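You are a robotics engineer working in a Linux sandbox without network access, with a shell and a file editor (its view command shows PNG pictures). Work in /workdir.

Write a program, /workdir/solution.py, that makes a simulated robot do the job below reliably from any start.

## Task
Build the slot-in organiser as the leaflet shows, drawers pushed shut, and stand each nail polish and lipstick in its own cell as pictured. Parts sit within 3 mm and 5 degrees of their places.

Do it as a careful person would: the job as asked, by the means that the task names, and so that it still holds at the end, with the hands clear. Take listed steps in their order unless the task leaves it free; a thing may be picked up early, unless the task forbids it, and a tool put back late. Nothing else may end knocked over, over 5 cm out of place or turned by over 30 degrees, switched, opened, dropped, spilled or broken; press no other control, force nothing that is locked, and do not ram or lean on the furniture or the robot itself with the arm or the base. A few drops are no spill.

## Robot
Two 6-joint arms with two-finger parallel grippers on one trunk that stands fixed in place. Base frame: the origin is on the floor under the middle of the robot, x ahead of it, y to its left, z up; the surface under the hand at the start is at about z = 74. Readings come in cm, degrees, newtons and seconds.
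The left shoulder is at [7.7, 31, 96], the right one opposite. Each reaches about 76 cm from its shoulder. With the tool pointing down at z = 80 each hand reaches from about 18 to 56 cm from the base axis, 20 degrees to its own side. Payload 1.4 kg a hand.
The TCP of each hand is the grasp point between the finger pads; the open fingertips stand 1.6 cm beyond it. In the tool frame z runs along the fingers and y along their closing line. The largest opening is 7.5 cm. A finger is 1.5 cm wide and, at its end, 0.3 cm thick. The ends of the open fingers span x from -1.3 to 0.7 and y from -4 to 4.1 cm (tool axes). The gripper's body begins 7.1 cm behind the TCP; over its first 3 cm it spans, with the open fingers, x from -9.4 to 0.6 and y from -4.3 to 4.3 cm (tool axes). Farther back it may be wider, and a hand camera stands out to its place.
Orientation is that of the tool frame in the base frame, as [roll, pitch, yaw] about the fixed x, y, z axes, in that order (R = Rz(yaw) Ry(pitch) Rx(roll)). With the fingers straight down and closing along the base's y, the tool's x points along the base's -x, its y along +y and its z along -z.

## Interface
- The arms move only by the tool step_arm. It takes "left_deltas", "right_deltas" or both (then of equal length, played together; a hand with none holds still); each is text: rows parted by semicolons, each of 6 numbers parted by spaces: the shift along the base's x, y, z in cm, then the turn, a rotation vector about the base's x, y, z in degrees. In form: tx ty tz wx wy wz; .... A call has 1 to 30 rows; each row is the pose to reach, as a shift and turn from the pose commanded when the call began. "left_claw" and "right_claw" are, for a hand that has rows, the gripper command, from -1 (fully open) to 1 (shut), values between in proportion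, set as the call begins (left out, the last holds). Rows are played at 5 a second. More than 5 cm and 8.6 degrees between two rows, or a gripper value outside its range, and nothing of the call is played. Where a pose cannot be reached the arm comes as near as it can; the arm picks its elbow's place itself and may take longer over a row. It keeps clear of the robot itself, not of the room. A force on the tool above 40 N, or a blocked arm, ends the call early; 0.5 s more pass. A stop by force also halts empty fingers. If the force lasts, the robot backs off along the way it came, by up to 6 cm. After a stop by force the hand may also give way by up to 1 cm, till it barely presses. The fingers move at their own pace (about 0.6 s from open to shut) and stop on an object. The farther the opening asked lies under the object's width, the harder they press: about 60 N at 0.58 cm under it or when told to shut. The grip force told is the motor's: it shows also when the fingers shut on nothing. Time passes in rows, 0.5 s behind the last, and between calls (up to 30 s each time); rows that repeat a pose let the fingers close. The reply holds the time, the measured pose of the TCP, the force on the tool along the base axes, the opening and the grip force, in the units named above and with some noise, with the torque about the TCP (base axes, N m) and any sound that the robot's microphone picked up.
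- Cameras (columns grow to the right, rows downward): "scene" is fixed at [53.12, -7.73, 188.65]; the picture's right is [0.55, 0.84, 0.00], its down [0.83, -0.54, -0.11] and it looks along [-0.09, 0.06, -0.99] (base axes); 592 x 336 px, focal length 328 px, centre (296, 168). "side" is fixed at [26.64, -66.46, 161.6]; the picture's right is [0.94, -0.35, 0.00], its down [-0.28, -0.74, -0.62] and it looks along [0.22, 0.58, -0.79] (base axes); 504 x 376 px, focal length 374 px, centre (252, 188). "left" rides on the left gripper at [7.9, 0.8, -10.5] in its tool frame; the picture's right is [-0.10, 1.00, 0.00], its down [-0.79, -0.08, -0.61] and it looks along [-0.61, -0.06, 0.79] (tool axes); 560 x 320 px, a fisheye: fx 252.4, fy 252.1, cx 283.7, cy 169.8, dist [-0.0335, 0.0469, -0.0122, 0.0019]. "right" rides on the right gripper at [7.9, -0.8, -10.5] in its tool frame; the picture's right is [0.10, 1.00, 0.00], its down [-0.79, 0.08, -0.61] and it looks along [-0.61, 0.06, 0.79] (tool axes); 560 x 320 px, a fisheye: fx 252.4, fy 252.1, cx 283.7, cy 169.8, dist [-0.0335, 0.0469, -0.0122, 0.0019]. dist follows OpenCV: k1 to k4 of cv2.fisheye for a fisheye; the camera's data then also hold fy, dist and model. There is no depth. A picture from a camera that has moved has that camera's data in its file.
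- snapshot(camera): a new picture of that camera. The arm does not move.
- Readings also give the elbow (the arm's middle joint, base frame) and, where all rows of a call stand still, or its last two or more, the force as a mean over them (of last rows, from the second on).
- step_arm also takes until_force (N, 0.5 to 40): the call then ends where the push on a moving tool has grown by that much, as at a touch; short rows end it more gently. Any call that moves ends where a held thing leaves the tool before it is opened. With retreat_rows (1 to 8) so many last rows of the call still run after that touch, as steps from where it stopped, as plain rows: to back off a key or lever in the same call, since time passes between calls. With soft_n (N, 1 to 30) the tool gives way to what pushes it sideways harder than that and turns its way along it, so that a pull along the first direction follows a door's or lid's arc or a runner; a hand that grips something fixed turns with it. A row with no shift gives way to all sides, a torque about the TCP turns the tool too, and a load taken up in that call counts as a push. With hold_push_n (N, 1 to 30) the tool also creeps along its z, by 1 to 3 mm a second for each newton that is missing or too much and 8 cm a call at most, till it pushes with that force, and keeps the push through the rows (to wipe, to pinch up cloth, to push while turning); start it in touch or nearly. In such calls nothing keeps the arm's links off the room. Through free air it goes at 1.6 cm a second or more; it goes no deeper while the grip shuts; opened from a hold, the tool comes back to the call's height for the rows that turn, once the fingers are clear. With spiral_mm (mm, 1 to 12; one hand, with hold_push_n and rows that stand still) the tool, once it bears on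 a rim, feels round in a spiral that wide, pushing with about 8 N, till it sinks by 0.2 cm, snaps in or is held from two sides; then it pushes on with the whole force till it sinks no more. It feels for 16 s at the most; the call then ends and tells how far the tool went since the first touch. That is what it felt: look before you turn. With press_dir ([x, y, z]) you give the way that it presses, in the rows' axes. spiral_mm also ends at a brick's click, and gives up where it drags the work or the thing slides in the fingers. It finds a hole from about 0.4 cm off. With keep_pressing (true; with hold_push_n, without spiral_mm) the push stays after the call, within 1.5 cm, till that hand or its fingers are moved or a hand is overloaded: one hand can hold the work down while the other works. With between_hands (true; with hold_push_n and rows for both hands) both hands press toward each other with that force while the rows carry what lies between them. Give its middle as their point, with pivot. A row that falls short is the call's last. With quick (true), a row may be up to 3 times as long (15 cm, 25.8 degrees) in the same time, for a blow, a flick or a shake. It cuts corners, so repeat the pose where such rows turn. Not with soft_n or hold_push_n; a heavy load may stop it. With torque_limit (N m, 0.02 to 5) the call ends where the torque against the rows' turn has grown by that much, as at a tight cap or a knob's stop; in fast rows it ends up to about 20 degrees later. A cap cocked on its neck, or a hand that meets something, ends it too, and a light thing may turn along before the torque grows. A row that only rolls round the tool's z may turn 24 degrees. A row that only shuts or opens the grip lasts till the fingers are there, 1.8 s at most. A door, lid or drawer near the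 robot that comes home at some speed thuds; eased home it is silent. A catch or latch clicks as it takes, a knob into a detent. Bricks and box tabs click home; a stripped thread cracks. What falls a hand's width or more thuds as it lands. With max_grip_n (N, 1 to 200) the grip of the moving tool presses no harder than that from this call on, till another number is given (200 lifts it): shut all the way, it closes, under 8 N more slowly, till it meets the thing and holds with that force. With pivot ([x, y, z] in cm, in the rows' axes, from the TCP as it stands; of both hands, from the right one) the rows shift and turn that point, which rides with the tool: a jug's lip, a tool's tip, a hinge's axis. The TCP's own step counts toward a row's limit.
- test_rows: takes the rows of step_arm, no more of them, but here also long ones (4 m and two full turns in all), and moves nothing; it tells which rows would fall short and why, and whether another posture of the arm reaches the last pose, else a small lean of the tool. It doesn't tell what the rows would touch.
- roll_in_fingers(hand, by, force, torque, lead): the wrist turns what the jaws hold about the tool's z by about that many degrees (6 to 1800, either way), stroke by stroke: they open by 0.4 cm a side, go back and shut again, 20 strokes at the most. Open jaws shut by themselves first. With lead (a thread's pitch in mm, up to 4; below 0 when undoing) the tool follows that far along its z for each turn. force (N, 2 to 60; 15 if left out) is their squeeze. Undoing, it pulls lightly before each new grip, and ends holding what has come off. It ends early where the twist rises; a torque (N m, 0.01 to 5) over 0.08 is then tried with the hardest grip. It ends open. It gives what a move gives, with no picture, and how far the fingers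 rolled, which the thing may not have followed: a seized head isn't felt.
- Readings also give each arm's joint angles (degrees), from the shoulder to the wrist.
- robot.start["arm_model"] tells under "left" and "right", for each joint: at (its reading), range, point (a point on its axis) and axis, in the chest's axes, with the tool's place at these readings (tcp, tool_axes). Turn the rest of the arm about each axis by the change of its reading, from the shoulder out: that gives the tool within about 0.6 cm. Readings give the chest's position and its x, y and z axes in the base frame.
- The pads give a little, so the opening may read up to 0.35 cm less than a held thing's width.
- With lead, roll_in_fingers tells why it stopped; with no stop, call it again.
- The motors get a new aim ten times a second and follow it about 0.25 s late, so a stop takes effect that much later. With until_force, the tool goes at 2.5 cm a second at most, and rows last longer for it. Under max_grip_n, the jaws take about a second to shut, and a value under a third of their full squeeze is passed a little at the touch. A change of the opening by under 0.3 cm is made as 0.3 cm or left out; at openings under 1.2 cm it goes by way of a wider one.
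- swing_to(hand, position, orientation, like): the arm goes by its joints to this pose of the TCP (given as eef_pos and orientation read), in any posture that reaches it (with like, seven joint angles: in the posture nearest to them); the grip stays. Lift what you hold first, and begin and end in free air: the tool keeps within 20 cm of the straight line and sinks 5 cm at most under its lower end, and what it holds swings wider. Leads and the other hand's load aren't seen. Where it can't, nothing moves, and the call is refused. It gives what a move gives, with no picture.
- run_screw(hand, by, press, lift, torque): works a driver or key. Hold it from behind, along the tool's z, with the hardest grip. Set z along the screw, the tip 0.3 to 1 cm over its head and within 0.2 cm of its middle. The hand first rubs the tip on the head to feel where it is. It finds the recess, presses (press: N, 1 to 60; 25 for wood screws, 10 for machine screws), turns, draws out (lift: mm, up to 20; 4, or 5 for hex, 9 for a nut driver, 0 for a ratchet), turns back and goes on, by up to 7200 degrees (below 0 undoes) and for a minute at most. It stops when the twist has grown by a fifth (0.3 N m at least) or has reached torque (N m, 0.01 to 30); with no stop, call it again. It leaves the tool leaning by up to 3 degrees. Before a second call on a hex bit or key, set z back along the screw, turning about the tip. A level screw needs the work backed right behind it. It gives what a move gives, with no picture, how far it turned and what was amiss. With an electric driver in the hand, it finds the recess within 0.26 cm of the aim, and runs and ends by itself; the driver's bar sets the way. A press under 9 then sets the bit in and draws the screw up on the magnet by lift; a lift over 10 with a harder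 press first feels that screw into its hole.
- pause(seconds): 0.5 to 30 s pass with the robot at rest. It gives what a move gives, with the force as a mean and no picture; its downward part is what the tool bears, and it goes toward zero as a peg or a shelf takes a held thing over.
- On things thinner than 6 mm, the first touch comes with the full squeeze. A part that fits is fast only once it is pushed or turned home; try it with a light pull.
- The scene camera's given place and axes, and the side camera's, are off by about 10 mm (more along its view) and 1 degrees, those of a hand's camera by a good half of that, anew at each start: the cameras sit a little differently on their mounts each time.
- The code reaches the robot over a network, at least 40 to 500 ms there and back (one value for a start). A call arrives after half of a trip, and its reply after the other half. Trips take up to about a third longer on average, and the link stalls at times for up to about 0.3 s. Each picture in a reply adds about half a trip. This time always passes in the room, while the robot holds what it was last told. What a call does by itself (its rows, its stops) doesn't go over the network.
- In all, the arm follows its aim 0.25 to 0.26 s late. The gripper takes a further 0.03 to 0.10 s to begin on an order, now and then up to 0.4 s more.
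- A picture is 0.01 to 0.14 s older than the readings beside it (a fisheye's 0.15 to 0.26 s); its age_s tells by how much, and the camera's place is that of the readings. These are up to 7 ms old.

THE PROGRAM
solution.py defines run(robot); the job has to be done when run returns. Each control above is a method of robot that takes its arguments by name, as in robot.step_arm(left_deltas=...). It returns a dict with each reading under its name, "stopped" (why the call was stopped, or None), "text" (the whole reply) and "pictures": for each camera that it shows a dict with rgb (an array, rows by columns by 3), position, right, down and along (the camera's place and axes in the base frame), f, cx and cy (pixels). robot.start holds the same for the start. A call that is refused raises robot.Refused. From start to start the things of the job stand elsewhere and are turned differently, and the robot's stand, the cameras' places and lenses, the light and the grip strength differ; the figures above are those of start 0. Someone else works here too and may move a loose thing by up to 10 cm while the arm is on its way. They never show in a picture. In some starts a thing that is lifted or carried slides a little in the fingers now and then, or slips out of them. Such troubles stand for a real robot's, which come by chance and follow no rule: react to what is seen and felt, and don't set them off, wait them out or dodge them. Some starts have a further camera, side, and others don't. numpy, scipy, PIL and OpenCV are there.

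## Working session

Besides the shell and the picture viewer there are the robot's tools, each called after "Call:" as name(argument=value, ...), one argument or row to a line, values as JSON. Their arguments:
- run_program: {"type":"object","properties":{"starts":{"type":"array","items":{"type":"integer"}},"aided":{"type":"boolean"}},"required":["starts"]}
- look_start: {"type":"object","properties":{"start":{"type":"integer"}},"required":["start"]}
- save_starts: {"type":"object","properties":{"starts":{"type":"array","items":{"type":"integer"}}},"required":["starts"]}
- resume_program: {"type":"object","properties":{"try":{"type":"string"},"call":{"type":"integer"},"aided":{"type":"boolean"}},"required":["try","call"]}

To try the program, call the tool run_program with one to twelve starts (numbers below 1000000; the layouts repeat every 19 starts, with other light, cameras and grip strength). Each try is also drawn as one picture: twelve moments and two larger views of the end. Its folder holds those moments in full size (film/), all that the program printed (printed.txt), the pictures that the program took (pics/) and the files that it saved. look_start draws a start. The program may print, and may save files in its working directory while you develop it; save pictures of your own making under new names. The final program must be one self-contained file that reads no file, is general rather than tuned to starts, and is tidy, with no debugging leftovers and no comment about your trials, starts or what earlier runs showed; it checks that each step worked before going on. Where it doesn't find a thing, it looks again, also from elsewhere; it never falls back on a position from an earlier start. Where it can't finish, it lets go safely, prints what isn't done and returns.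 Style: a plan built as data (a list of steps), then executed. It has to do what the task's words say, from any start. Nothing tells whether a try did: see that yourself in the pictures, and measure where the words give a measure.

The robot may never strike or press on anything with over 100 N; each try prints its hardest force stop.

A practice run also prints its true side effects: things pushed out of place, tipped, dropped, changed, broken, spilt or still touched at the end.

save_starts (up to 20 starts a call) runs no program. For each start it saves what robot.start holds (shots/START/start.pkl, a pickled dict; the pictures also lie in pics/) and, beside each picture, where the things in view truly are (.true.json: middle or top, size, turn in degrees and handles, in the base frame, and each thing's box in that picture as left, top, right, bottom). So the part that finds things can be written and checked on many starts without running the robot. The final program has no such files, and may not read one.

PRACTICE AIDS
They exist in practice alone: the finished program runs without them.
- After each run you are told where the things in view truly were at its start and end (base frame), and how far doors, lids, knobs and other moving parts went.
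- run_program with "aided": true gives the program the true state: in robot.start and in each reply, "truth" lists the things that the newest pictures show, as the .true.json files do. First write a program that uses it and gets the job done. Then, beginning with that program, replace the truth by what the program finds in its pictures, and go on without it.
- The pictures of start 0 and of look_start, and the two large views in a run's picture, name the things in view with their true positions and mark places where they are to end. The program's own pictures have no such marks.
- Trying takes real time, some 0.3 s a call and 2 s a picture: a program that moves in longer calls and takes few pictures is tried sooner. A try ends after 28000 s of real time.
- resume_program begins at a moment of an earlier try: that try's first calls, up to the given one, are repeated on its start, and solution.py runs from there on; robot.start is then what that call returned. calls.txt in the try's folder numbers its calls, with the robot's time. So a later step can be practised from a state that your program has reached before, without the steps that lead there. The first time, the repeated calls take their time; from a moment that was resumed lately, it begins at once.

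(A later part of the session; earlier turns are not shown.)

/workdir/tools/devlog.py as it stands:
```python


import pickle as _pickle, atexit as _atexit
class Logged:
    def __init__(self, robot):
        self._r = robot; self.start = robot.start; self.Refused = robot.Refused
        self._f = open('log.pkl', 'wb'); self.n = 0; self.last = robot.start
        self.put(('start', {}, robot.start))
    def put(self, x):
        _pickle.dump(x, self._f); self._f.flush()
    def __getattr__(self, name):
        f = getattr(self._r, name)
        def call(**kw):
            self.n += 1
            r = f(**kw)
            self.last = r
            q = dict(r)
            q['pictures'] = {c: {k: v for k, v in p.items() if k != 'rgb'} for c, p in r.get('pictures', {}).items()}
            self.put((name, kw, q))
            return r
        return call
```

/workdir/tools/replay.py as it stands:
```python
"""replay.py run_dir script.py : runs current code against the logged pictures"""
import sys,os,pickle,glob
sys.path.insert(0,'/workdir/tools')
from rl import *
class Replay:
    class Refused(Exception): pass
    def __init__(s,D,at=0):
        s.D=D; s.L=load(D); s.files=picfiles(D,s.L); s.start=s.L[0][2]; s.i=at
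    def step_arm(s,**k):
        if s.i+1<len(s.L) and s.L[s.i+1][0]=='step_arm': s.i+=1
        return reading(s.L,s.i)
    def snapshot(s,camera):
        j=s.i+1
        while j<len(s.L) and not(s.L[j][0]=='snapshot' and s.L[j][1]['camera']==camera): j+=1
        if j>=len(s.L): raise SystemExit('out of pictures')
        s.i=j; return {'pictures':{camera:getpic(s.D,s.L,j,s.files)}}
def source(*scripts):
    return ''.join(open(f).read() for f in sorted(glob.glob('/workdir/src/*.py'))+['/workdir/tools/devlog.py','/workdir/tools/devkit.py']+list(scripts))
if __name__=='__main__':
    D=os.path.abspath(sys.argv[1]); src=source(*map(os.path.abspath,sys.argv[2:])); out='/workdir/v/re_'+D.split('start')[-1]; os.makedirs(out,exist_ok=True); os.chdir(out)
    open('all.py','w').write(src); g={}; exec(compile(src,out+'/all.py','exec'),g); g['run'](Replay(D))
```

```bash
cd /workdir && cat src/40_fit*
```

```text
# ----------------------------------------------------------------------------------------------
# Fitting shapes to the edges in pictures
# ----------------------------------------------------------------------------------------------


# Hue, its leeway and the least saturation of each paint.
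PAINTS = {"red": (359, 7, 0.52), "orange": (21, 7, 0.56), "yellow": (51, 9, 0.5), "green": (106, 18, 0.33),
          "teal": (177, 14, 0.36), "blue": (226, 8, 0.4), "purple": (285, 18, 0.27), "pink": (343, 7, 0.3)}


def likeness(material, rgb, faint=False):
    """How much each colour looks like the material, from 0 to 1; it may be allowed to look faint, as it does in
    glare and in shade."""
    r, g, b = rgb[..., 0], rgb[..., 1], rgb[..., 2]
    top, low = rgb.max(-1) + 1, rgb.min(-1) + 1
    if material == "wood":
        return ramp((r - b) / top, 0.17, 0.3) * ramp((g - b) / (np.abs(r - b) + 1), 0.25, 0.38) * ramp(r + 40 * faint, 40, 70)
    if material == "white":
        return ramp(low / top + 0.08 * faint, 0.66, 0.8) * ramp(top + 40 * faint, 65, 105) * ramp(r / (g + 1), 0.93, 0.97)
    if material == "rose":
        return ramp((r - g) / top, 0.06, 0.14) * ramp((g - b) / (np.abs(r - b) + 1), 0.45, 0.3) * ramp(r + 30 * faint, 60, 90)
    if material == "table":
        green = ramp((g - r) / top, 0.02, 0.05) * ramp(np.abs(g - b) / top, 0.09, 0.05)
        return green * ramp(low / top, 0.7, 0.8) * ramp(top, 65, 85) * ramp(top, 225, 200)
    if material == "dark":
        return ramp(top, 125, 85) * ramp(top - low, 45, 25)
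    hue, leeway, saturation = PAINTS[material]
    off = np.abs(wrap(np.degrees(np.arctan2(math.sqrt(3) * (g - b), 2 * r - g - b)) - hue))
    if faint:
        return ramp(1 - low / top, 0.1, 0.2) * ramp(off, 3 * leeway, 2 * leeway)
    return ramp(1 - low / top, saturation - 0.14, saturation) * ramp(off, 1.8 * leeway, leeway) * ramp(top, 25, 45)


# The colour mix that is higher on a part than beside it.
CONTRAST = {"wood": (1, 0.15, -1), "rose": (1, -0.6, 0), "dark": (-0.4, -0.4, -0.4)}


class Node:
    """A pose that a fit may change."""

    def __init__(self, T):
        self.T = np.array(T, float)


class Body:
    """A shape or a picture that rides on a node."""

    def __init__(self, what, node, at=None, shaded=False):
        self.what, self.node, self.at, self.shaded = what, node, np.eye(4) if at is None else at, shaded

    @property
    def T(self):
        return self.node.T @ self.at


class Edges:
    """The visible edge pieces of one body in one view, and how well the picture fits beside each."""

    FINE, BLOOM = 0.5, 0.5

    def __init__(self, view, body, screens):
        self.view, self.body, self.slop = view, body, 0.7 * isinstance(body.what, Round)
        picture, to_camera = view.what, inv(view.T) @ body.T
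        p, t, out, inward, kind = body.what.outline(inv(to_camera)[:3, 3])
        P = apply(to_camera, p)
        pixels = picture.project(P)
        keep = picture.inside(pixels, 5) & (P[:, 2] > 1)
        world = apply(body.T, p + 0.02 * out)
        for screen in screens:
            if keep.any():
                back = inv(screen.T)
                keep[keep] = ~screen.what.hides(apply(back, view.T[:3, 3]), apply(back, world[keep]))
        p, t, inward, kind, P, pixels = (a[keep] for a in (p, t, inward, kind, P, pixels))
        slope = np.stack([(picture.project(P + d) - pixels) / 1e-3 for d in 1e-3 * np.eye(3)], -1)
        run = np.einsum("nij,nj->ni", slope, t @ to_camera[:3, :3].T)
        normal = unit(run[:, ::-1] * (1, -1))
        normal *= np.where(np.einsum("ni,nij,nj->n", normal, slope, inward @ to_camera[:3, :3].T) > 0, -1, 1)[:, None]
        weight = np.minimum(1, np.linalg.norm(run, axis=1) / 16) * self._clear(p, t, pixels, normal)
        keep = np.diff(np.floor(np.cumsum(np.minimum(1, 2 * weight))), prepend=0) > 0
        self.p, self.kind, self.pixels, self.normal = p[keep], kind[keep, None], pixels[keep], normal[keep]
        self.weight = np.maximum(weight[keep], 0.5)
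        self.slope = np.einsum("ni,nij->nj", self.normal, slope[keep])

    @staticmethod
    def _clear(p, t, pixels, normal):
        """Low for pieces that another edge runs close beside."""
        clear = np.ones(len(p))
        if len(p) > 1:
            i, j = cKDTree(pixels).query_pairs(5.0, output_type="ndarray").T
            gap = np.abs(((pixels[j] - pixels[i]) * normal[i]).sum(1))
            other = np.linalg.norm(np.cross(p[j] - p[i], t[i]), axis=1) > 0.15
            beside = other & (np.abs((normal[i] * normal[j]).sum(1)) > 0.9)
            for k in (i, j):
                np.minimum.at(clear, k[beside], 0.15 + 0.85 * ramp(gap[beside], 2.0, 3.5))
        return clear

    def search(self, radius):
        """Scores every place along each piece's normal. A face in glare looks wider than it is."""
        picture, material = self.view.what, self.body.what.material
        self.places = np.arange(-radius - 3, radius + 3.01, self.FINE)
        line = self.pixels[:, None] + self.places[:, None] * self.normal[:, None]
        side = 1.3 * self.normal[:, None, ::-1] * (1, -1)
        colours = sum(picture.colours(line + k * side) for k in (-1, 0, 1)) / 3
        change = ndimage.gaussian_filter1d(colours, 0.6 / self.FINE, axis=1, order=1, mode="nearest") / self.FINE
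        self.strength = np.linalg.norm(change, axis=-1) / math.sqrt(3)
        self.bloom = self.BLOOM * np.roll(ramp(colours.min(-1) / picture.glare, 0.95, 0.995), round(2 / self.FINE), axis=1)
        own = likeness(material, colours, faint=self.body.shaded)
        if material in (*PAINTS, "rose"):
            own = np.maximum(own, 0.5 * likeness(material, colours, faint=True))
            own = np.where(self.kind == CAP, likeness("dark", colours), own)
        glossy = (self.kind == CAP) | (self.kind == BRIGHT) & (material == "rose")
        if glossy.any():
            own = np.maximum(own, glossy * likeness("white", colours))
        beyond = np.roll(own, -round(2.5 / self.FINE), axis=1) * (material == "dark")
        own = np.roll(own, round(2 / self.FINE), axis=1) * (1 - beyond)
        outer = 0.2 - (change @ CONTRAST[material]) / (self.strength + 1) if material in CONTRAST else 1
        falls = np.where(self.kind == BRIGHT, -change.mean(-1) / (self.strength + 1), outer)
        if material == "rose":
            falls = np.maximum(falls, outer)
        if self.body.shaded:
            falls = np.where((self.kind == BRIGHT) & (material == "wood"), falls, outer)
        gate = (0.1 + 0.9 * own) * (0.05 + 0.95 * ramp(falls, 0.0, 0.3)) * picture.inside(line)
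        crest = self.strength / (ndimage.maximum_filter1d(self.strength, round(3 / self.FINE) + 1, axis=1) + 1e-6)
        self.score = gate * crest**4 * self.strength**2 / (self.strength**2 + (8 if self.body.shaded else 20))

    def nearest(self, width):
        """For each piece the best edge near it: its distance in pixels and its score."""
        s = self.strength
        peak = (s[:, 1:-1] >= s[:, :-2]) & (s[:, 1:-1] > s[:, 2:])
        nearness = 1 / (1 + (self.places[1:-1] / (width + self.slop)) ** 2)
        k = np.argmax(peak * self.score[:, 1:-1] * nearness, axis=1) + 1
        rows = np.arange(len(k))
        a, b, c = s[rows, k - 1], s[rows, k], s[rows, k + 1]
        between = np.clip(0.5 * (a - c) / np.minimum(a - 2 * b + c, -1e-6), -1, 1)
        return self.places[k] + between * self.FINE - self.bloom[rows, k], self.score[rows, k] * peak[rows, k - 1]

    def telling(self):
        """The weights of the pieces, but for those of a white part that glare on both sides hides."""
        picture = self.view.what
        darkest = np.minimum(*(picture.colours(self.pixels + far * self.normal).min(-1) for far in (-2, 2)))
        return self.weight * ((darkest < 0.92 * picture.glare) | (self.body.what.material != "white"))

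    def jacobian(self, slots):
        """How far each piece moves along its normal for steps of the free nodes."""
        J = np.zeros((len(self.p), 6 * len(slots)))
        world, pull = apply(self.body.T, self.p), self.slope @ self.view.T[:3, :3].T
        for node, sign in ((self.body.node, 1), (self.view.node, -1)):
            if node in slots:
                local, along = apply(inv(node.T), world), pull @ node.T[:3, :3]
                J[:, slots[node]] += sign * np.c_[along, np.cross(local, along) * RAD]
        return J


class Fit:
    """Finds the poses of free nodes from the edges of bodies in views and from ties between nodes."""

    def __init__(self):
        self.slots, self.ties, self.sights, self.edges = {}, [], [], []
        self.random = np.random.default_rng(0)

    def tie(self, node, to, at, spread, pivot=None):
        """Frees a node: it lies near `at` on the node `to` (None for the room). The spread is six deviations or
        a covariance, in the node's axes moved by `pivot`."""
        self.slots.setdefault(node, slice(6 * len(self.slots), 6 * len(self.slots) + 6))
        root = np.diag(spread) if np.ndim(spread) == 1 else np.linalg.cholesky(spread)
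        self.ties.append((node, to, at, np.linalg.inv(root), np.eye(4) if pivot is None else pivot))

    def see(self, view, bodies, screens=()):
        hiding = [b for b in list(bodies) + list(screens) if hasattr(b.what, "hides")]
        self.sights += [(view, body, hiding) for body in bodies]

    def _prior(self):
        A, r = np.zeros((6 * len(self.ties), 6 * len(self.slots))), np.zeros(6 * len(self.ties))
        for index, (node, to, at, stiffness, pivot) in enumerate(self.ties):
            rows, home = slice(6 * index, 6 * index + 6), (at if to is None else to.T @ at) @ pivot
            r[rows] = -stiffness @ offset(home, node.T @ pivot)
            A[rows, self.slots[node]] = stiffness @ adjoint(inv(pivot))
            if to in self.slots:
                A[rows, self.slots[to]] -= stiffness @ adjoint(inv(home) @ to.T)
        return A.T @ A, A.T @ r

    def _move(self, x):
        for node, slot in self.slots.items():
            node.T = node.T @ step(x[slot])

    def _look(self, radius):
        self.edges = [e for e in (Edges(*sight) for sight in self.sights) if len(e.p)]
        for e in self.edges:
            e.search(radius)
        return bool(self.edges)

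    def sweep(self, radius=24, tries=1200):
        """Tries many poses within the ties and moves to the one that lays most pieces on edges."""
        if not self._look(radius):
            return self
        H, g = self._prior()
        J = np.vstack([e.jacobian(self.slots) for e in self.edges])
        score = np.vstack([e.score * e.weight[:, None] for e in self.edges])
        some = np.linspace(0, len(J) - 1, min(len(J), 220)).astype(int)
        J, score = J[some], score[some] * 100 / len(some)
        root, home = np.linalg.cholesky(np.linalg.inv(H)), np.linalg.solve(H, g)
        reach, axes = np.linalg.svd(J @ root, full_matrices=False)[1:]
        root = root @ axes[reach > 0.3 * math.sqrt(len(J))].T
        if not root.shape[1]:
            return self
        moves, rest = J @ root / Edges.FINE, J @ home / Edges.FINE + (score.shape[1] - 1) / 2
        rows = np.arange(len(J))
        crowd = self.random.normal(size=(2 * tries, root.shape[1]))
        crowd[0] = np.linalg.lstsq(J @ root, -J @ home, rcond=None)[0]
        shape = np.linalg.cholesky(np.linalg.inv(moves.T @ moves * Edges.FINE**2 / len(J) + np.eye(root.shape[1]) * 4))
        for blur in (4.0, 3.0, 2.2, 1.6, 1.2, 0.9, 0.7):
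            bell = np.exp(-0.5 * (np.arange(-24, 25) * Edges.FINE / blur) ** 2)
            wide = ndimage.grey_dilation(np.log(score + 1e-3), structure=np.log(bell + 1e-9)[None], mode="nearest")
            wide = np.exp(wide)
            wide[:, [0, -1]] = 0
            at = np.clip(np.rint(crowd @ moves.T + rest).astype(int), 0, wide.shape[1] - 1)
            merit = wide[rows, at].sum(1) - 0.4 * (crowd**2).sum(1)
            best = crowd[np.argsort(-merit)[:tries // 30]]
            jitter = self.random.normal(size=(tries, root.shape[1])) @ shape.T
            crowd = np.vstack([best, np.repeat(best, 30, 0) + jitter * blur * self.random.uniform(0.1, 0.7, (tries, 1))])
        self._move(home + root @ best[0])
        return self

    def refine(self, widths=(2.0, 1.2, 0.8, 0.6)):
        """Draws the pieces onto the edges next to them."""
        for width in widths:
            H, g = self._prior()
            self.covariance = np.linalg.inv(H)
            if not self._look(max(3, round(2.5 * width))):
                break
            J = np.vstack([e.jacobian(self.slots) for e in self.edges])
            d, score = np.hstack([e.nearest(width) for e in self.edges])
            weight, x = score * np.concatenate([e.weight for e in self.edges]), np.zeros(len(g))
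            reach = width + np.concatenate([np.full(len(e.p), e.slop) for e in self.edges])
            for _ in range(6):
                w = weight / (1 + ((d - J @ x) / reach) ** 2) ** 2
                self.covariance = np.linalg.inv(H + J.T @ (J * w[:, None]))
                x = self.covariance @ (g + J.T @ (w * d))
            self._move(x)
        return self

    def support(self, body=None, view=None):
        """The share of a body's visible pieces that lie on an edge, and their number."""
        hits = count = 0.0
        for e in self.edges:
            if body in (None, e.body) and view in (None, e.view):
                (d, score), weight = e.nearest(0.8), e.telling()
                hits += (weight * ramp(score, 0.1, 0.4) * ramp(np.abs(d) - e.slop, 1.4, 0.7)).sum()
                count += weight.sum()
        return hits / max(count, 1e-6), count

    def doubt(self, node):
        """The covariance that is left in a node's pose, in its own axes."""
        return self.covariance[self.slots[node], self.slots[node]]
```

```bash
cd /workdir && cat src/85_steps.py src/88_recover.py src/90_plan.py
```

```text
# ----------------------------------------------------------------------------------------------
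# The steps of the job
# ----------------------------------------------------------------------------------------------

# Room for the organiser, and in front of it for the drawers to go in.
WORK_ROOM = np.array([(x, y, 2, 3.0) for x in np.linspace(-10, 10, 7) for y in np.linspace(-15, 5, 7)])
RUN_IN = np.array([(x, y, 3, 1.5) for x in np.linspace(-7, 7, 8) for y in np.linspace(-14.3, -7, 5)])
KNOB = shift(0, -5.2, 2.0)

# How far the lower corners of a part may be seen from their places, along x and y and upward, and a bottle from its own.
LEEWAY = {**{shape: (0.35, 0.4, 0.3) for shape in (BACK, SIDE, DECK, LONG, SHORT)}, DRAWER: (0.6, 1, 0.6)}
OFF_CENTRE = 0.23


def carrying(world, racks, sites, course_of, margin):
    """The cost of carrying the remaining parts to their places, for each place of the rack and of the organiser."""
    costs = np.zeros((len(racks), len(sites)))
    for name in ["deck", *RAILS, *DRAWERS]:
        thing, by_arm = world[name], []
        if thing.rides_on(world["base"]):
            continue
        starts = racks @ thing.at if thing.on is world["rack"] else thing.T[None]
        for arm in world.arms:
            take = taking(arm, thing.ways, starts, margin).min((1, 3)) + thing.ways.costs
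            give = giving(arm, thing.ways, sites @ place_on_base(name), course_of(thing.shape), margin).min(1)
            by_arm.append(((np.minimum(take, 10) if name in DRAWERS or thing.upset else take)[:, None] + give).min(-1))
        costs += np.minimum(*by_arm) / 2
    return costs


def free_sites(world, racks):
    """Places for the organiser beside the trays, with their costs; a base without a free groove stays where it is."""
    base = world["base"]
    if world["right side"].on is base:
        return base.T[None], np.zeros(1)
    sites = np.array([base.T] + [flat(x, y, TABLE, yaw) for x in np.arange(33, 52, 1.5) for y in range(-28, 13, 2)
                                 for yaw in range(-135, -44, 15)])
    rim = np.array([(x, y, 0.5, 0.1) for x in np.linspace(-10.7, 10.7, 7) for y in np.linspace(-5.8, 5.8, 4)])
    points = np.array([moved(T, rim) for T in sites])
    blocks = [(T, RACK.hull) for T in racks[[1, -1]]] + [(other.T, other.shape.hull) for other in world.trays() + world.fixtures]
    gap = np.min([gaps_to_boxes(points.reshape(-1, 4), T, hull[None]).reshape(len(sites), -1).min(1) for T, hull in blocks], 0)
    free = (gap > 1.5) & (world.on_table(points).min(1) > 1.5) & (sites[:, 0, 1] > 0.6)
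    costs = 4 / gap[free] + [0.7 * len(in_the_way(world, moved(T, WORK_ROOM))) for T in sites[free]]
    return sites[free], costs + sum(3 * ramp(np.linalg.norm(sites[free] - T, axis=(1, 2)), 7, 0) for T in world.shunned)


def choose_site(world):
    """Decides where the organiser is to stand and how far the rack is to be drawn near, so that every part can be
    carried straight to its place."""
    rack = world["rack"]
    racks = np.array([rack.T] + [world.rack_home @ shift(y=-pull) for pull in np.arange(0, 18, 1.5)])
    racks = racks[world.on_table(racks[:, :3, 3]) > 6]
    pulls = np.array([apart(rack.T, T)[0] for T in racks])
    sites, costs = free_sites(world, racks)
    costs = costs + np.where(pulls > 0.1, 2 + 0.2 * pulls, 0)[:, None]
    for margin in (AMPLE, (AMPLE + SPARE) / 2, SPARE)[min(2, len(world.shunned) // 2):]:
        best = np.argsort((costs + carrying(world, racks, sites, stations, margin)).min(0))[:40]
        total = costs[:, best] + carrying(world, racks, sites[best], courses, margin)
        if np.isfinite(total).any():
            near, site = np.unravel_index(np.argmin(total), total.shape)
            world.site, world.rack_near = sites[best[site]], racks[near]
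            swept = [moved(T, rack.balls) for T in racks[:max(near, 1) + 1]]
            world.kept_free = np.vstack([moved(world.site, WORK_ROOM)] + swept)
            return
    raise Failed("there is no place for the organiser that the hands can reach")


def slide(world, thing, goal, pull, within, vias=(None,)):
    """Drags a thing over the table till it is within so many cm and degrees of a goal."""
    fixed = [thing] + world.small() + [other for other in world.known() if other.on is thing]
    fixed += world.fixtures * (thing.shape is RACK)
    for _ in range(5):
        if (np.array(apart(thing.T, goal)) < within).all():
            return
        paths = [glide_path(thing.T, goal, via, long_way) for via in vias for long_way in (False, True)[:len(vias)]]
        rooms = [world.room(shift(z=0.2) @ path, thing.balls + (0, 0, 0.5, 0), fixed) for path in paths]
        rough = [(drags(world, thing, path, False)[0] + 0.1 * len(path) + 0.7 * len(in_the_way(
            world, np.vstack([moved(T, thing.balls) for T in path]))), k)
                 for k, (path, room) in enumerate(zip(paths, rooms)) if room.min() > min(0.6, room[0] - 0.2, room[-1] - 0.2)]
        plans = (drags(world, thing, paths[k], True) for _, k in sorted(rough)[:6])
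        plan = next((plan for cost, plan in plans if np.isfinite(cost)), None)
        if not plan:
            raise NoWay(f"the {thing.name} cannot be dragged to its place")
        drag(world, thing, *plan[0], pull)
    raise Failed(f"the {thing.name} does not follow the hand")


def set_base(world, base):
    """Drags the base to the site, and clears the room round it. If there is no way to, another site is chosen."""
    x, y = world.site[:2, 3]
    vias = [None, base.T[:2, 3]] + [(x + dx, y + dy) for dx in (0, 3, 7) for dy in (-5, 0, 5)]
    try:
        slide(world, base, world.site, 2.0, (1.3, 5), vias)
        world.site = base.T
        clear(world, moved(base.T, WORK_ROOM))
    except NoWay:
        world.shunned.append(world.site)
        choose_site(world)
        raise


def draw_near(world, rack):
    slide(world, rack, world.rack_near, 5.5, (1.3, 6))


def make_way(world, rack):
    """Pushes the rack back as far as it takes to get its dividers out of the drawers' way."""
    balls, parts = moved(world["base"].T, RUN_IN), [thing for thing in world.known() if thing.on is rack]
    places = [blend(rack.T, world.rack_home, share) for share in np.linspace(0, 1, 11)]
    gaps = [min(gaps_to_boxes(balls, T @ part.at, part.shape.hull[None]).min() for part in parts) for T in places]
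    if gaps[0] < 1.5:
        slide(world, rack, places[np.argmax(np.minimum(gaps, 3.0))], 5.5, (1.3, 6))


def put_back(world, rack):
    far = apart(rack.T, world.rack_home)[0]
    if far > 3:
        slide(world, rack, blend(world.rack_home, rack.T, 1.5 / far), 5.5, (1.5, 10))


def rearrange(world):
    choose_site(world)
    set_base(world, world["base"])
    draw_near(world, world["rack"])


def take(world, thing):
    """Takes a thing, if it can in a grasp that also serves at its place, or else moves what hinders that. A base that has
    left its site is brought back first, while that can be done."""
    if thing.shape in (BACK, SIDE) and apart(world["base"].T, world.site)[0] > 3:
        return rearrange(world)
    carry = functools.partial(choose, world, thing, seat_of(world, thing), courses(thing.shape))
    hold = carry() or thing not in world.small() and carry(margin=BARELY)
    if hold:
        return pick(world, thing, hold)
    if awkward(world, thing):
        return take_up(world, thing)
    hold = carry(but=world.small())
    if hold:
        there = moved(seat_of(world, thing) @ hold.give @ hold.ways.held[hold.index], hand_balls(hold.ways.opening))
        clear(world, np.vstack([hand_at(thing.T, hold), there]), but=[thing])
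    elif thing in world.small():
        park(world, thing)
    else:
        rearrange(world)


def stroke_choices(world, thing):
    """The lists of strokes, with the turn of a held part, that the arm can play; those with the most room first."""
    ways, seat, choices = thing.ways, seat_of(world, thing), []
    for strokes, turned in itertools.product(variants(thing.shape), ways.turns if ways is GRASPS[thing.shape] else ()):
        poses = np.array([seat @ stroke.at @ turned @ inv(thing.at) for stroke in strokes])
        cost = crowding(world, 3 * strain(thing.on, poses, margin=BARELY), poses, ways.width + 1.2, [thing]).max()
        lever = np.linalg.norm(apply(turned, thing.pivot[:3, 3])[:2] - np.array(strokes[2].spot)[:2])
        choices.append((cost + 0.05 * lever, strokes, turned))
    choices = sorted((choice for choice in choices if np.isfinite(choice[0])), key=lambda choice: choice[0])
    return [choice[1:] for choice in choices if np.allclose(choice[2], choices[0][2])]


def fetch(world, thing):
    """Gets a thing into a grasp that serves at its place. Gives the strokes and the turn to try there."""
    for _ in range(9):
        choices = thing.held and stroke_choices(world, thing)
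        if choices:
            thing.attempts += 1
            return choices[(thing.attempts - 1) % len(choices)]
        if not thing.held:
            take(world, thing)
        elif thing.name in RAILS or thing.ways is not GRASPS[thing.shape]:
            hand_over(world, thing)
        else:
            park(world, thing)
    raise Failed(f"the {thing.name} cannot be carried to its place")


def work_in(world, arm, seat, turned, stroke):
    """Plays one stroke."""
    thing, shake, push = arm.holds, np.array(stroke.shake, float), np.array(stroke.push, float)
    to_tool = turned @ inv(thing.at)
    start = inv(seat) @ arm.true(arm.aim) @ inv(to_tool)
    rows = np.arange(1, stroke.rows + 1)
    lead = stroke.rows if not shake.any() else max(4, stroke.rows // 2)
    swings = shake * np.sin(2 * math.pi * rows[:, None] / (11, 9, 5, 5, 6, 12)) * ramp(stroke.rows - rows, 0, 2)[:, None]
    poses = [blend(start, stroke.at, min(1, row / lead)) @ about(stroke.spot, swing[3:]) @ pose(swing[:3])
             for row, swing in zip(rows, swings)]
    nudges = min(0.8, 0.5 * np.linalg.norm(push)) * unit(np.diff(swings[:, :3], axis=0, prepend=0).round(3))
    world.play(arm, [arm.reading(seat @ T @ to_tool) for T in poses], seat[:3, :3] @ push,
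               apply(inv(to_tool), stroke.spot), rest=1, nudges=nudges @ seat[:3, :3].T)
    spot = apply(inv(seat) @ thing.T @ inv(turned), stroke.spot)
    lag, leeway = apply(stroke.at, stroke.spot) - spot, 1.0 + np.linalg.norm(arm.sent[:3, 3] - arm.aim[:3, 3] - arm.trim)
    if spot[2] > stroke.under or np.linalg.norm(lag) > leeway or (lag * np.sign(push)).max() > 0.9:
        raise Failed(f"the {thing.name} did not slip in")


def broadside(world, thing):
    """The direction from which a flat part shows best in its place."""
    return seat_of(world, thing)[:3, 1] if thing.name in RAILS else None


def watch(world, arm, thing, spare):
    """Brings the other hand's camera to bear on the held part and its place, if there is room for it."""
    other, across = world.other(arm), broadside(world, thing)
    points = np.vstack([top_points(thing), apply(seat_of(world, thing), corners(thing.shape.hull)[1::2] + 0.1 * UP)])
    height = (30, 40, 40, 55)[thing.attempts % 4]
    try:
        return [arm, look_from(world, [other], points, height=height, across=across, spare=spare)]
    except NoWay:
        return [arm]


def misfit(thing, T):
    """How far a part is from a pose, in units of its leeway. A bottle gets more of it with each attempt."""
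    if isinstance(thing.shape, Round):
        x, y, z = apply(inv(T), thing.centre) - thing.middle
        return max(math.hypot(x, y) / (OFF_CENTRE + 0.07 * max(0, thing.attempts - 2)), z / 0.6)
    feet = corners(thing.shape.hull)[::2]
    miss = apply(inv(T) @ thing.T, feet) - feet
    return (np.c_[np.abs(miss[:, :2]), miss[:, 2]] / LEEWAY[thing.shape]).max()


def confirm(world, eyes, thing):
    """Makes sure that a part which was let go sits in its place; looks again from elsewhere before it tells
    otherwise."""
    base, parent, at, trouble = world["base"], thing.on, thing.unchecked, Lost(thing)
    for height in [None] * bool(eyes) + [55, 35]:
        if height:
            eyes = [look_from(world, world.arms, top_points(thing), height=height, across=broadside(world, thing))]
        base.spread = np.maximum(base.spread, STANDING)
        thing.spread = STANDING if isinstance(thing.shape, Round) else LET_GO
        if world.look(eyes, company(world, thing, parent)).adopt().sure(thing, 10):
            trouble = Failed(f"the {thing.name} does not sit in its place") if misfit(thing, parent.T @ at) > 1 else None
            if not trouble:
                break
    thing.unchecked = None
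    if trouble:
        raise trouble
    thing.put(parent, thing.at if isinstance(thing.shape, Round) else at, SEATED)


def line_up(world, eyes, thing, at):
    """Brings a held part to a pose over its place, by sight."""
    for _ in range(3):
        world.glide(thing.on, [seat_of(world, thing) @ at @ inv(thing.at)], 0.6, 2)
        behold(world, eyes, thing, world[PLACES[thing.name][0]])
        miss = offset(seat_of(world, thing) @ at, thing.T)
        if np.linalg.norm(miss[:3] * (1, 1, 0.6)) < 0.25 and np.linalg.norm(miss[3:]) < 1.5:
            break


def centre_bottle(world, eyes, thing, turned, strokes):
    """Looks at a held bottle that stands on the floor of its cell, and sets it down anew till it is in the middle."""
    arm, bias = thing.on, np.zeros(3)
    for count in range(5):
        for stroke in strokes if count else ():
            work_in(world, arm, seat_of(world, thing) @ pose(bias), turned, stroke)
        world.relax(arm)
        felt = offset(seat_of(world, thing), thing.T)[:3]
        thing.at, thing.spread = inv(arm.T) @ shift(z=-felt[2]) @ thing.T, ON_FLOOR
        if not world.look(eyes, company(world, thing, world["deck"])).adopt().sure(world["deck"]):
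            raise Lost(world["deck"])
        if np.linalg.norm(apply(inv(seat_of(world, thing)), thing.centre)[:2]) < 0.11 + 0.025 * count:
            return
        bias -= 0.7 * felt * (1, 1, 0)


def resting_at(thing, parent, at):
    """The pose on another part at which a part will rest that is let go near a pose on it."""
    now = inv(parent.T) @ thing.T
    return levelled(now, at, np.zeros(3)) if isinstance(thing.shape, Round) else now


def fit_in(world, thing):
    """Fetches a part, works it into its place and lets go of it there."""
    parent, base = world[PLACES[thing.name][0]], world["base"]
    if thing.unchecked is not None:
        return confirm(world, [], thing)
    if thing.at is None:
        locate(world, thing)
    strokes, turned = fetch(world, thing)
    arm = thing.on
    first, last = (seat_of(world, thing) @ strokes[k].at @ turned @ inv(thing.at) for k in (0, -1))
    make_room(world, arm, [first, last])
    approach(world, arm, shift(z=0.4 + way_out(thing)[2]) @ first)
    eyes, at = watch(world, arm, thing, [first, last, drawn_back(last)]), PLACES[thing.name][1] @ strokes[-1].at @ turned
    base.spread = np.maximum(base.spread, STANDING)
    behold(world, eyes, thing, parent)
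    line_up(world, eyes, thing, strokes[0].at @ turned)
    try:
        for stroke in strokes[1:]:
            work_in(world, arm, seat_of(world, thing), turned, stroke)
        base.spread = np.maximum(base.spread, STANDING)
        if isinstance(thing.shape, Round):
            centre_bottle(world, eyes, thing, turned, strokes[1:])
        elif not world.look(eyes, company(world, thing, parent)).adopt().sure(parent):
            raise Lost(parent)
        if misfit(thing, parent.T @ at) > 1:
            raise Failed(f"the {thing.name} did not go home")
    except Failed:
        if not slipped(arm):
            thing.spread = IN_HAND
            world.relax(arm)
            withdraw(world, arm)
        raise
    left_at = resting_at(thing, parent, at)
    if arm.push.any():
        world.relax(arm, kept=0.25)
    thing.unchecked = at
    let_go(world, arm, parent, left_at, LET_GO)
    confirm(world, eyes, thing)


def stand_back(world):
    for arm in world.arms:
        rest(world, arm)


def push_shut(world, drawer):
    """Pushes a drawer home by its knob, with the tips of the shut fingers."""
    base, ways = world["base"], []
    for arm, yaw, lean, slant in itertools.product(world.arms, (0, 180), range(-30, 31, 10), (22, 28, 34)):
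        tips = grasp(KNOB, yaw, lean, -slant if yaw else slant)
        poses = np.array([drawer.T @ shift(y=-1.5) @ tips, seat_of(world, drawer) @ tips])
        cost = crowding(world, strain(arm, poses, 3), poses, 0.0, [drawer]).max()
        ways.append((cost + (lean / 18) ** 2 + 0.03 * apart(arm.T, poses[0])[0] + 0.01 * apart(arm.T, poses[0])[1], arm, tips))
    cost, arm, tips = min(ways, key=lambda way: way[0])
    if not np.isfinite(cost):
        raise Failed(f"the knob of the {drawer.name} is out of reach")
    make_room(world, arm, [drawer.T @ shift(y=-2.5) @ tips, seat_of(world, drawer) @ tips])
    approach(world, arm, drawer.T @ shift(0, -2.5, 4) @ tips)
    base.spread, drawer.spread = np.maximum(base.spread, STANDING), RUNNING
    behold(world, [arm], base)
    world.grip(arm, 0)
    for push in (0.5, 1.2, 2.0):
        world.glide(arm, [drawer.T @ shift(y=-1.2) @ tips])
        world.look([arm], company(world, base, drawer)).adopt()
        seat = seat_of(world, drawer)
        world.move(arm, [seat @ shift(y=0.15) @ tips], 0.3, rest=4, push=push * seat[:3, 1], spot=TIP * UP)
        drawer.at, base.spread = PLACES[drawer.name][1], np.maximum(base.spread, STANDING)
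        try:
            behold(world, [arm], base)
        finally:
            gap = max(0.0, -offset(seat_of(world, drawer), arm.T @ inv(tips))[1])
            world.move(arm, [seat @ shift(0, -2.5 - gap, 1) @ tips], 0.6)
        drawer.put(base, PLACES[drawer.name][1] @ shift(y=-gap), SEATED)
        if gap < 0.15:
            return rest(world, arm)
    raise Failed(f"the {drawer.name} does not shut")


# ----------------------------------------------------------------------------------------------
# Getting over troubles
# ----------------------------------------------------------------------------------------------


def let_fall(world, arm):
    """Notes where a part that has slipped out of a hand may have landed. Tells whether that is its place."""
    thing, arm.holds = arm.holds, None
    parent, at = PLACES[thing.name]
    turned = min(thing.ways.turns, key=lambda T: apart(seat_of(world, thing) @ T, thing.T)[1])
    miss = offset(seat_of(world, thing) @ turned, thing.T)
    if np.linalg.norm(miss[:2]) < 1 and miss[2] < 4.5 and np.linalg.norm(miss[3:]) < 10:
        thing.unchecked = at @ turned
        thing.put(world[parent], thing.unchecked, LET_GO)
        return True
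    thing.upset = True
    thing.put(None, flat(*thing.centre[:2], world.floor(thing.centre), yaw_of(thing.T)), FALLEN)
    return False


def seek(world, thing, loose):
    """Finds a thing anew that is not where it was taken to be; one that may be loose, when lost again, in any pose."""
    thing.missed, thing.losses = thing.missed if thing.losses else [], thing.losses + 1
    if loose and thing.losses > 1 and not thing.held and thing.at is not None:
        thing.upset, thing.unchecked = True, None
        thing.put(None, thing.T, FALLEN)
    if thing.on is world["rack"]:
        thing.put(thing.on, shift(*RAILS[thing.name][1:], TRAY_FLOOR), LEANING)
    while isinstance(thing.on, Thing):
        thing = thing.on
    if thing.held:
        thing.spread = 1.5 * IN_HAND
    else:
        thing.upset |= isinstance(thing.shape, Round)
        locate(world, thing)


def regroup(world, step, trouble, count):
    """Frees the hands after a step has failed so many times, and brings what is known of the room up to date."""
    for arm in filter(slipped, world.arms):
        thing = arm.holds
        if not let_fall(world, arm):
            world.lost.append(thing)
    if isinstance(trouble, Lost) and trouble.thing not in world.lost:
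        world.lost.append(trouble.thing)
    for arm in sorted(world.arms, key=lambda each: -world.gaps(each.laden(each.T)).min()):
        crowded = between_arms(world, arm, [arm.T])[0] < ARMS_APART
        if arm.adrift:
            if not arm.holds:
                world.grip(arm, min(OPEN, arm.opening + 1.2))
            if not crowded:
                world.back_off(arm)
        if not isinstance(trouble, Lost) and not resting(arm):
            world.look([arm], [arm.holds] * bool(arm.holds) + world.near(arm.T[:3, 3])).adopt()
        if not arm.holds and (crowded or count > 2):
            rest(world, arm)
    for arm in world.arms:
        if arm.adrift:
            world.back_off(arm)
        if arm.holds and arm.holds.name not in step.things:
            park(world, arm.holds)
    while world.lost:
        thing = world.lost[-1]
        try:
            seek(world, thing, step.action is fit_in and thing.name in step.things)
        except Missing:
            if thing.name in step.things or not isinstance(thing.shape, Round):
                raise
            thing.at = None
        world.lost.pop()


def give_up(world):
    """Sets down what the hands hold, puts the rack back and takes the hands clear, as far as each can be done."""
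    chores = [(park, arm.holds) for arm in world.arms if arm.holds]
    chores += [(put_back, world["rack"])] * (world.site is not None) + [(rest, arm) for arm in world.arms]
    for chore, subject in chores:
        try:
            chore(world, subject)
        except Exception as trouble:
            print(f"Also not done: {trouble}.")


# ----------------------------------------------------------------------------------------------
# The plan
# ----------------------------------------------------------------------------------------------

# What follows if a step fails: the end, as later ones build on it; the next step; or another go before the last step.
STOP, SKIP, DEFER = range(3)
Step = collections.namedtuple("Step", "words action things failing", defaults=[(), STOP])
PLAN = [Step("find the parts", survey),
        Step("choose where to build", choose_site),
        Step("set the base there", set_base, ["base"]),
        Step("draw the rack near", draw_near, ["rack"]),
        *[Step(f"slot in the {name}", fit_in, [name]) for name in ("back panel", "left side", "right side", "deck")],
        Step("make way for the drawers", make_way, ["rack"], SKIP),
        *[Step(words.format(name), action, [name]) for name in DRAWERS
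          for words, action in (("slide in the {}", fit_in), ("push the {} shut", push_shut))],
        *[Step(f"slot in the {place} divider", fit_in, [place + " divider"]) for place in ("long", "left", "right", "middle")],
        Step("put the rack back", put_back, ["rack"], DEFER),
        *[Step(f"stand the {name} in its cell", fit_in, [name], DEFER) for name in POLISHES + LIPSTICKS],
        Step("take the hands clear", stand_back)]
ATTEMPTS = 9


def carry_out(world, step, trouble):
    """Does one step; after a trouble it takes stock and tries again. Gives the last trouble if it does not work out."""
    count = 0
    while count < ATTEMPTS:
        try:
            if trouble:
                regroup(world, step, trouble, count)
            step.action(world, *map(world.things.get, step.things))
            return None
        except Exception as error:
            trouble = error
            count += 4 if isinstance(error, Missing) else 1
    return trouble


def run(robot):
    world, steps, trouble, undone = World(robot), list(PLAN), None, []
    while steps:
        step = steps.pop(0)
        trouble = carry_out(world, step, trouble)
        if trouble and step.failing == DEFER:
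            steps.insert(-1, step._replace(failing=SKIP))
        elif trouble:
            print(f"Could not {step.words}: {trouble}.")
            undone.append(step)
            if step.failing == STOP:
                give_up(world)
                undone, steps = undone + steps, []
    print("Not done: " + "; ".join(step.words for step in undone) + "." if undone else "The organiser is built and filled.")
```

```bash
cd /workdir && cat tools/atlook.py; cat tools/st.py; ls runs/ | tail -30; ls runs/053_start131 | head -300 | tr '\n' ' '
```

```text
"""at_look(run, tag, n): replays a step from its state up to look n; gives world, pictures, things"""
exec(open('/workdir/tools/st.py').read())
from replay import Replay
import re
class Stop(BaseException): pass
class Rp(Replay):
    n=property(lambda s:s.i+s.off); last=property(lambda s:s.L[s.i][2])
def at_look(run,tag,n):
    global sighting
    R=Rp('/workdir/runs/'+run); first=int(re.search(r'^ +[Lc](\d+) ',open(R.D+'/dev.txt').read(),re.M)[1]); R.off=first-1 if first>8 else 0
    c,s=open(R.D+'/state_%s.txt'%tag).read().split('\n'); R.i=int(c)-R.off; w=undump(R,s); s0=sighting; got=[]
    def hook(world,pictures,things):
        if R.n>=n: got.extend([world,pictures,things]); raise Stop
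        return s0(world,pictures,things)
    sighting=hook; st=PLAN[int(tag.strip('f').split('_')[0])]
    try: st.action(w,*map(w.things.get,st.things))
    except Stop: pass
    finally: sighting=s0
    print('stopped at',R.n); return got
"""helpers to load a dumped state"""
import sys,os,glob
sys.path.insert(0,'/workdir/tools'); os.makedirs('/tmp/st',exist_ok=True); os.chdir('/tmp/st')
for _f in sorted(glob.glob('/workdir/src/*.py'))+['/workdir/tools/devlog.py','/workdir/tools/devkit.py']: exec(compile(open(_f).read(),_f,'exec'))
class Rb: n=0; last={}
def state(run,tag): return undump(Rb(),open('/workdir/runs/'+run+'/state_%s.txt'%tag).read().split('\n')[1])
from rl import load,picfiles,getpic
def pics(run,*ns):
    D='/workdir/runs/'+run; L=load(D); F=picfiles(D,L); out={}
    for n in ns: out[L[n][1]['camera']]=Picture(getpic(D,L,n,F))
    return out
def relook(w,run,ns,things):
    P=pics(run,*ns); d={}
    for cam,p in P.items():
        a=getattr(w,cam); p.balance(np.median(w.tints[cam],0)); a.read=p.T@inv(a.given_mount); d[a]=p
    return Sight(w,d,things)
def show(s): print(' '.join('%s%s'%(a.name[0],f(offset(a.T,s.nodes[a].T))) for a in s.views),'|',' '.join('%s %.2f/%d'%(short(x.name),*s.alone[x]) for x in s.things if s.alone[x][1]>3))
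049_start109
049_start110
049_start111
049_start112
050_start110
050_start113
050_start114
050_start115
050_start116
050_start117
050_start118
050_start119
050_start120
050_start121
050_start122
050_start125
051_start121
052_start115
053_start117
053_start125
053_start126
053_start127
053_start128
053_start129
053_start130
053_start131
053_start132
053_start133
053_start134
053_start135
L0007.jpg L0009.jpg L0011.jpg L0013.jpg L0015.jpg L0018.jpg L0021.jpg L0027.jpg L0033.jpg L0035.jpg L0038.jpg L0045.jpg L0047.jpg L0050.jpg L0055.jpg L0061.jpg L0063.jpg L0066.jpg L0073.jpg L0076.jpg L0079.jpg L0088.jpg L0091.jpg L0094.jpg L0102.jpg L0107.jpg L0109.jpg L0112.jpg L0119.jpg L0122.jpg L0133.jpg L0138.jpg L0140.jpg L0143.jpg L0151.jpg L0155.jpg L0159.jpg L0159w.jpg L0163.jpg L0163w.jpg L0168.jpg L0168w.jpg L0173.jpg L0177.jpg L0177w.jpg L0181.jpg L0181w.jpg L0185.jpg L0185w.jpg calls.txt dev.txt errs.txt film film.png log.pkl pics printed.txt solution.py state_1.txt state_2.txt state_3.txt state_4.txt state_5.txt state_6.txt state_end.txt state_f6_0.txt state_f6_1.txt state_f6_2.txt state_f6_3.txt state_f6_4.txt state_f6_5.txt state_f6_6.txt state_f6_7.txt 
```

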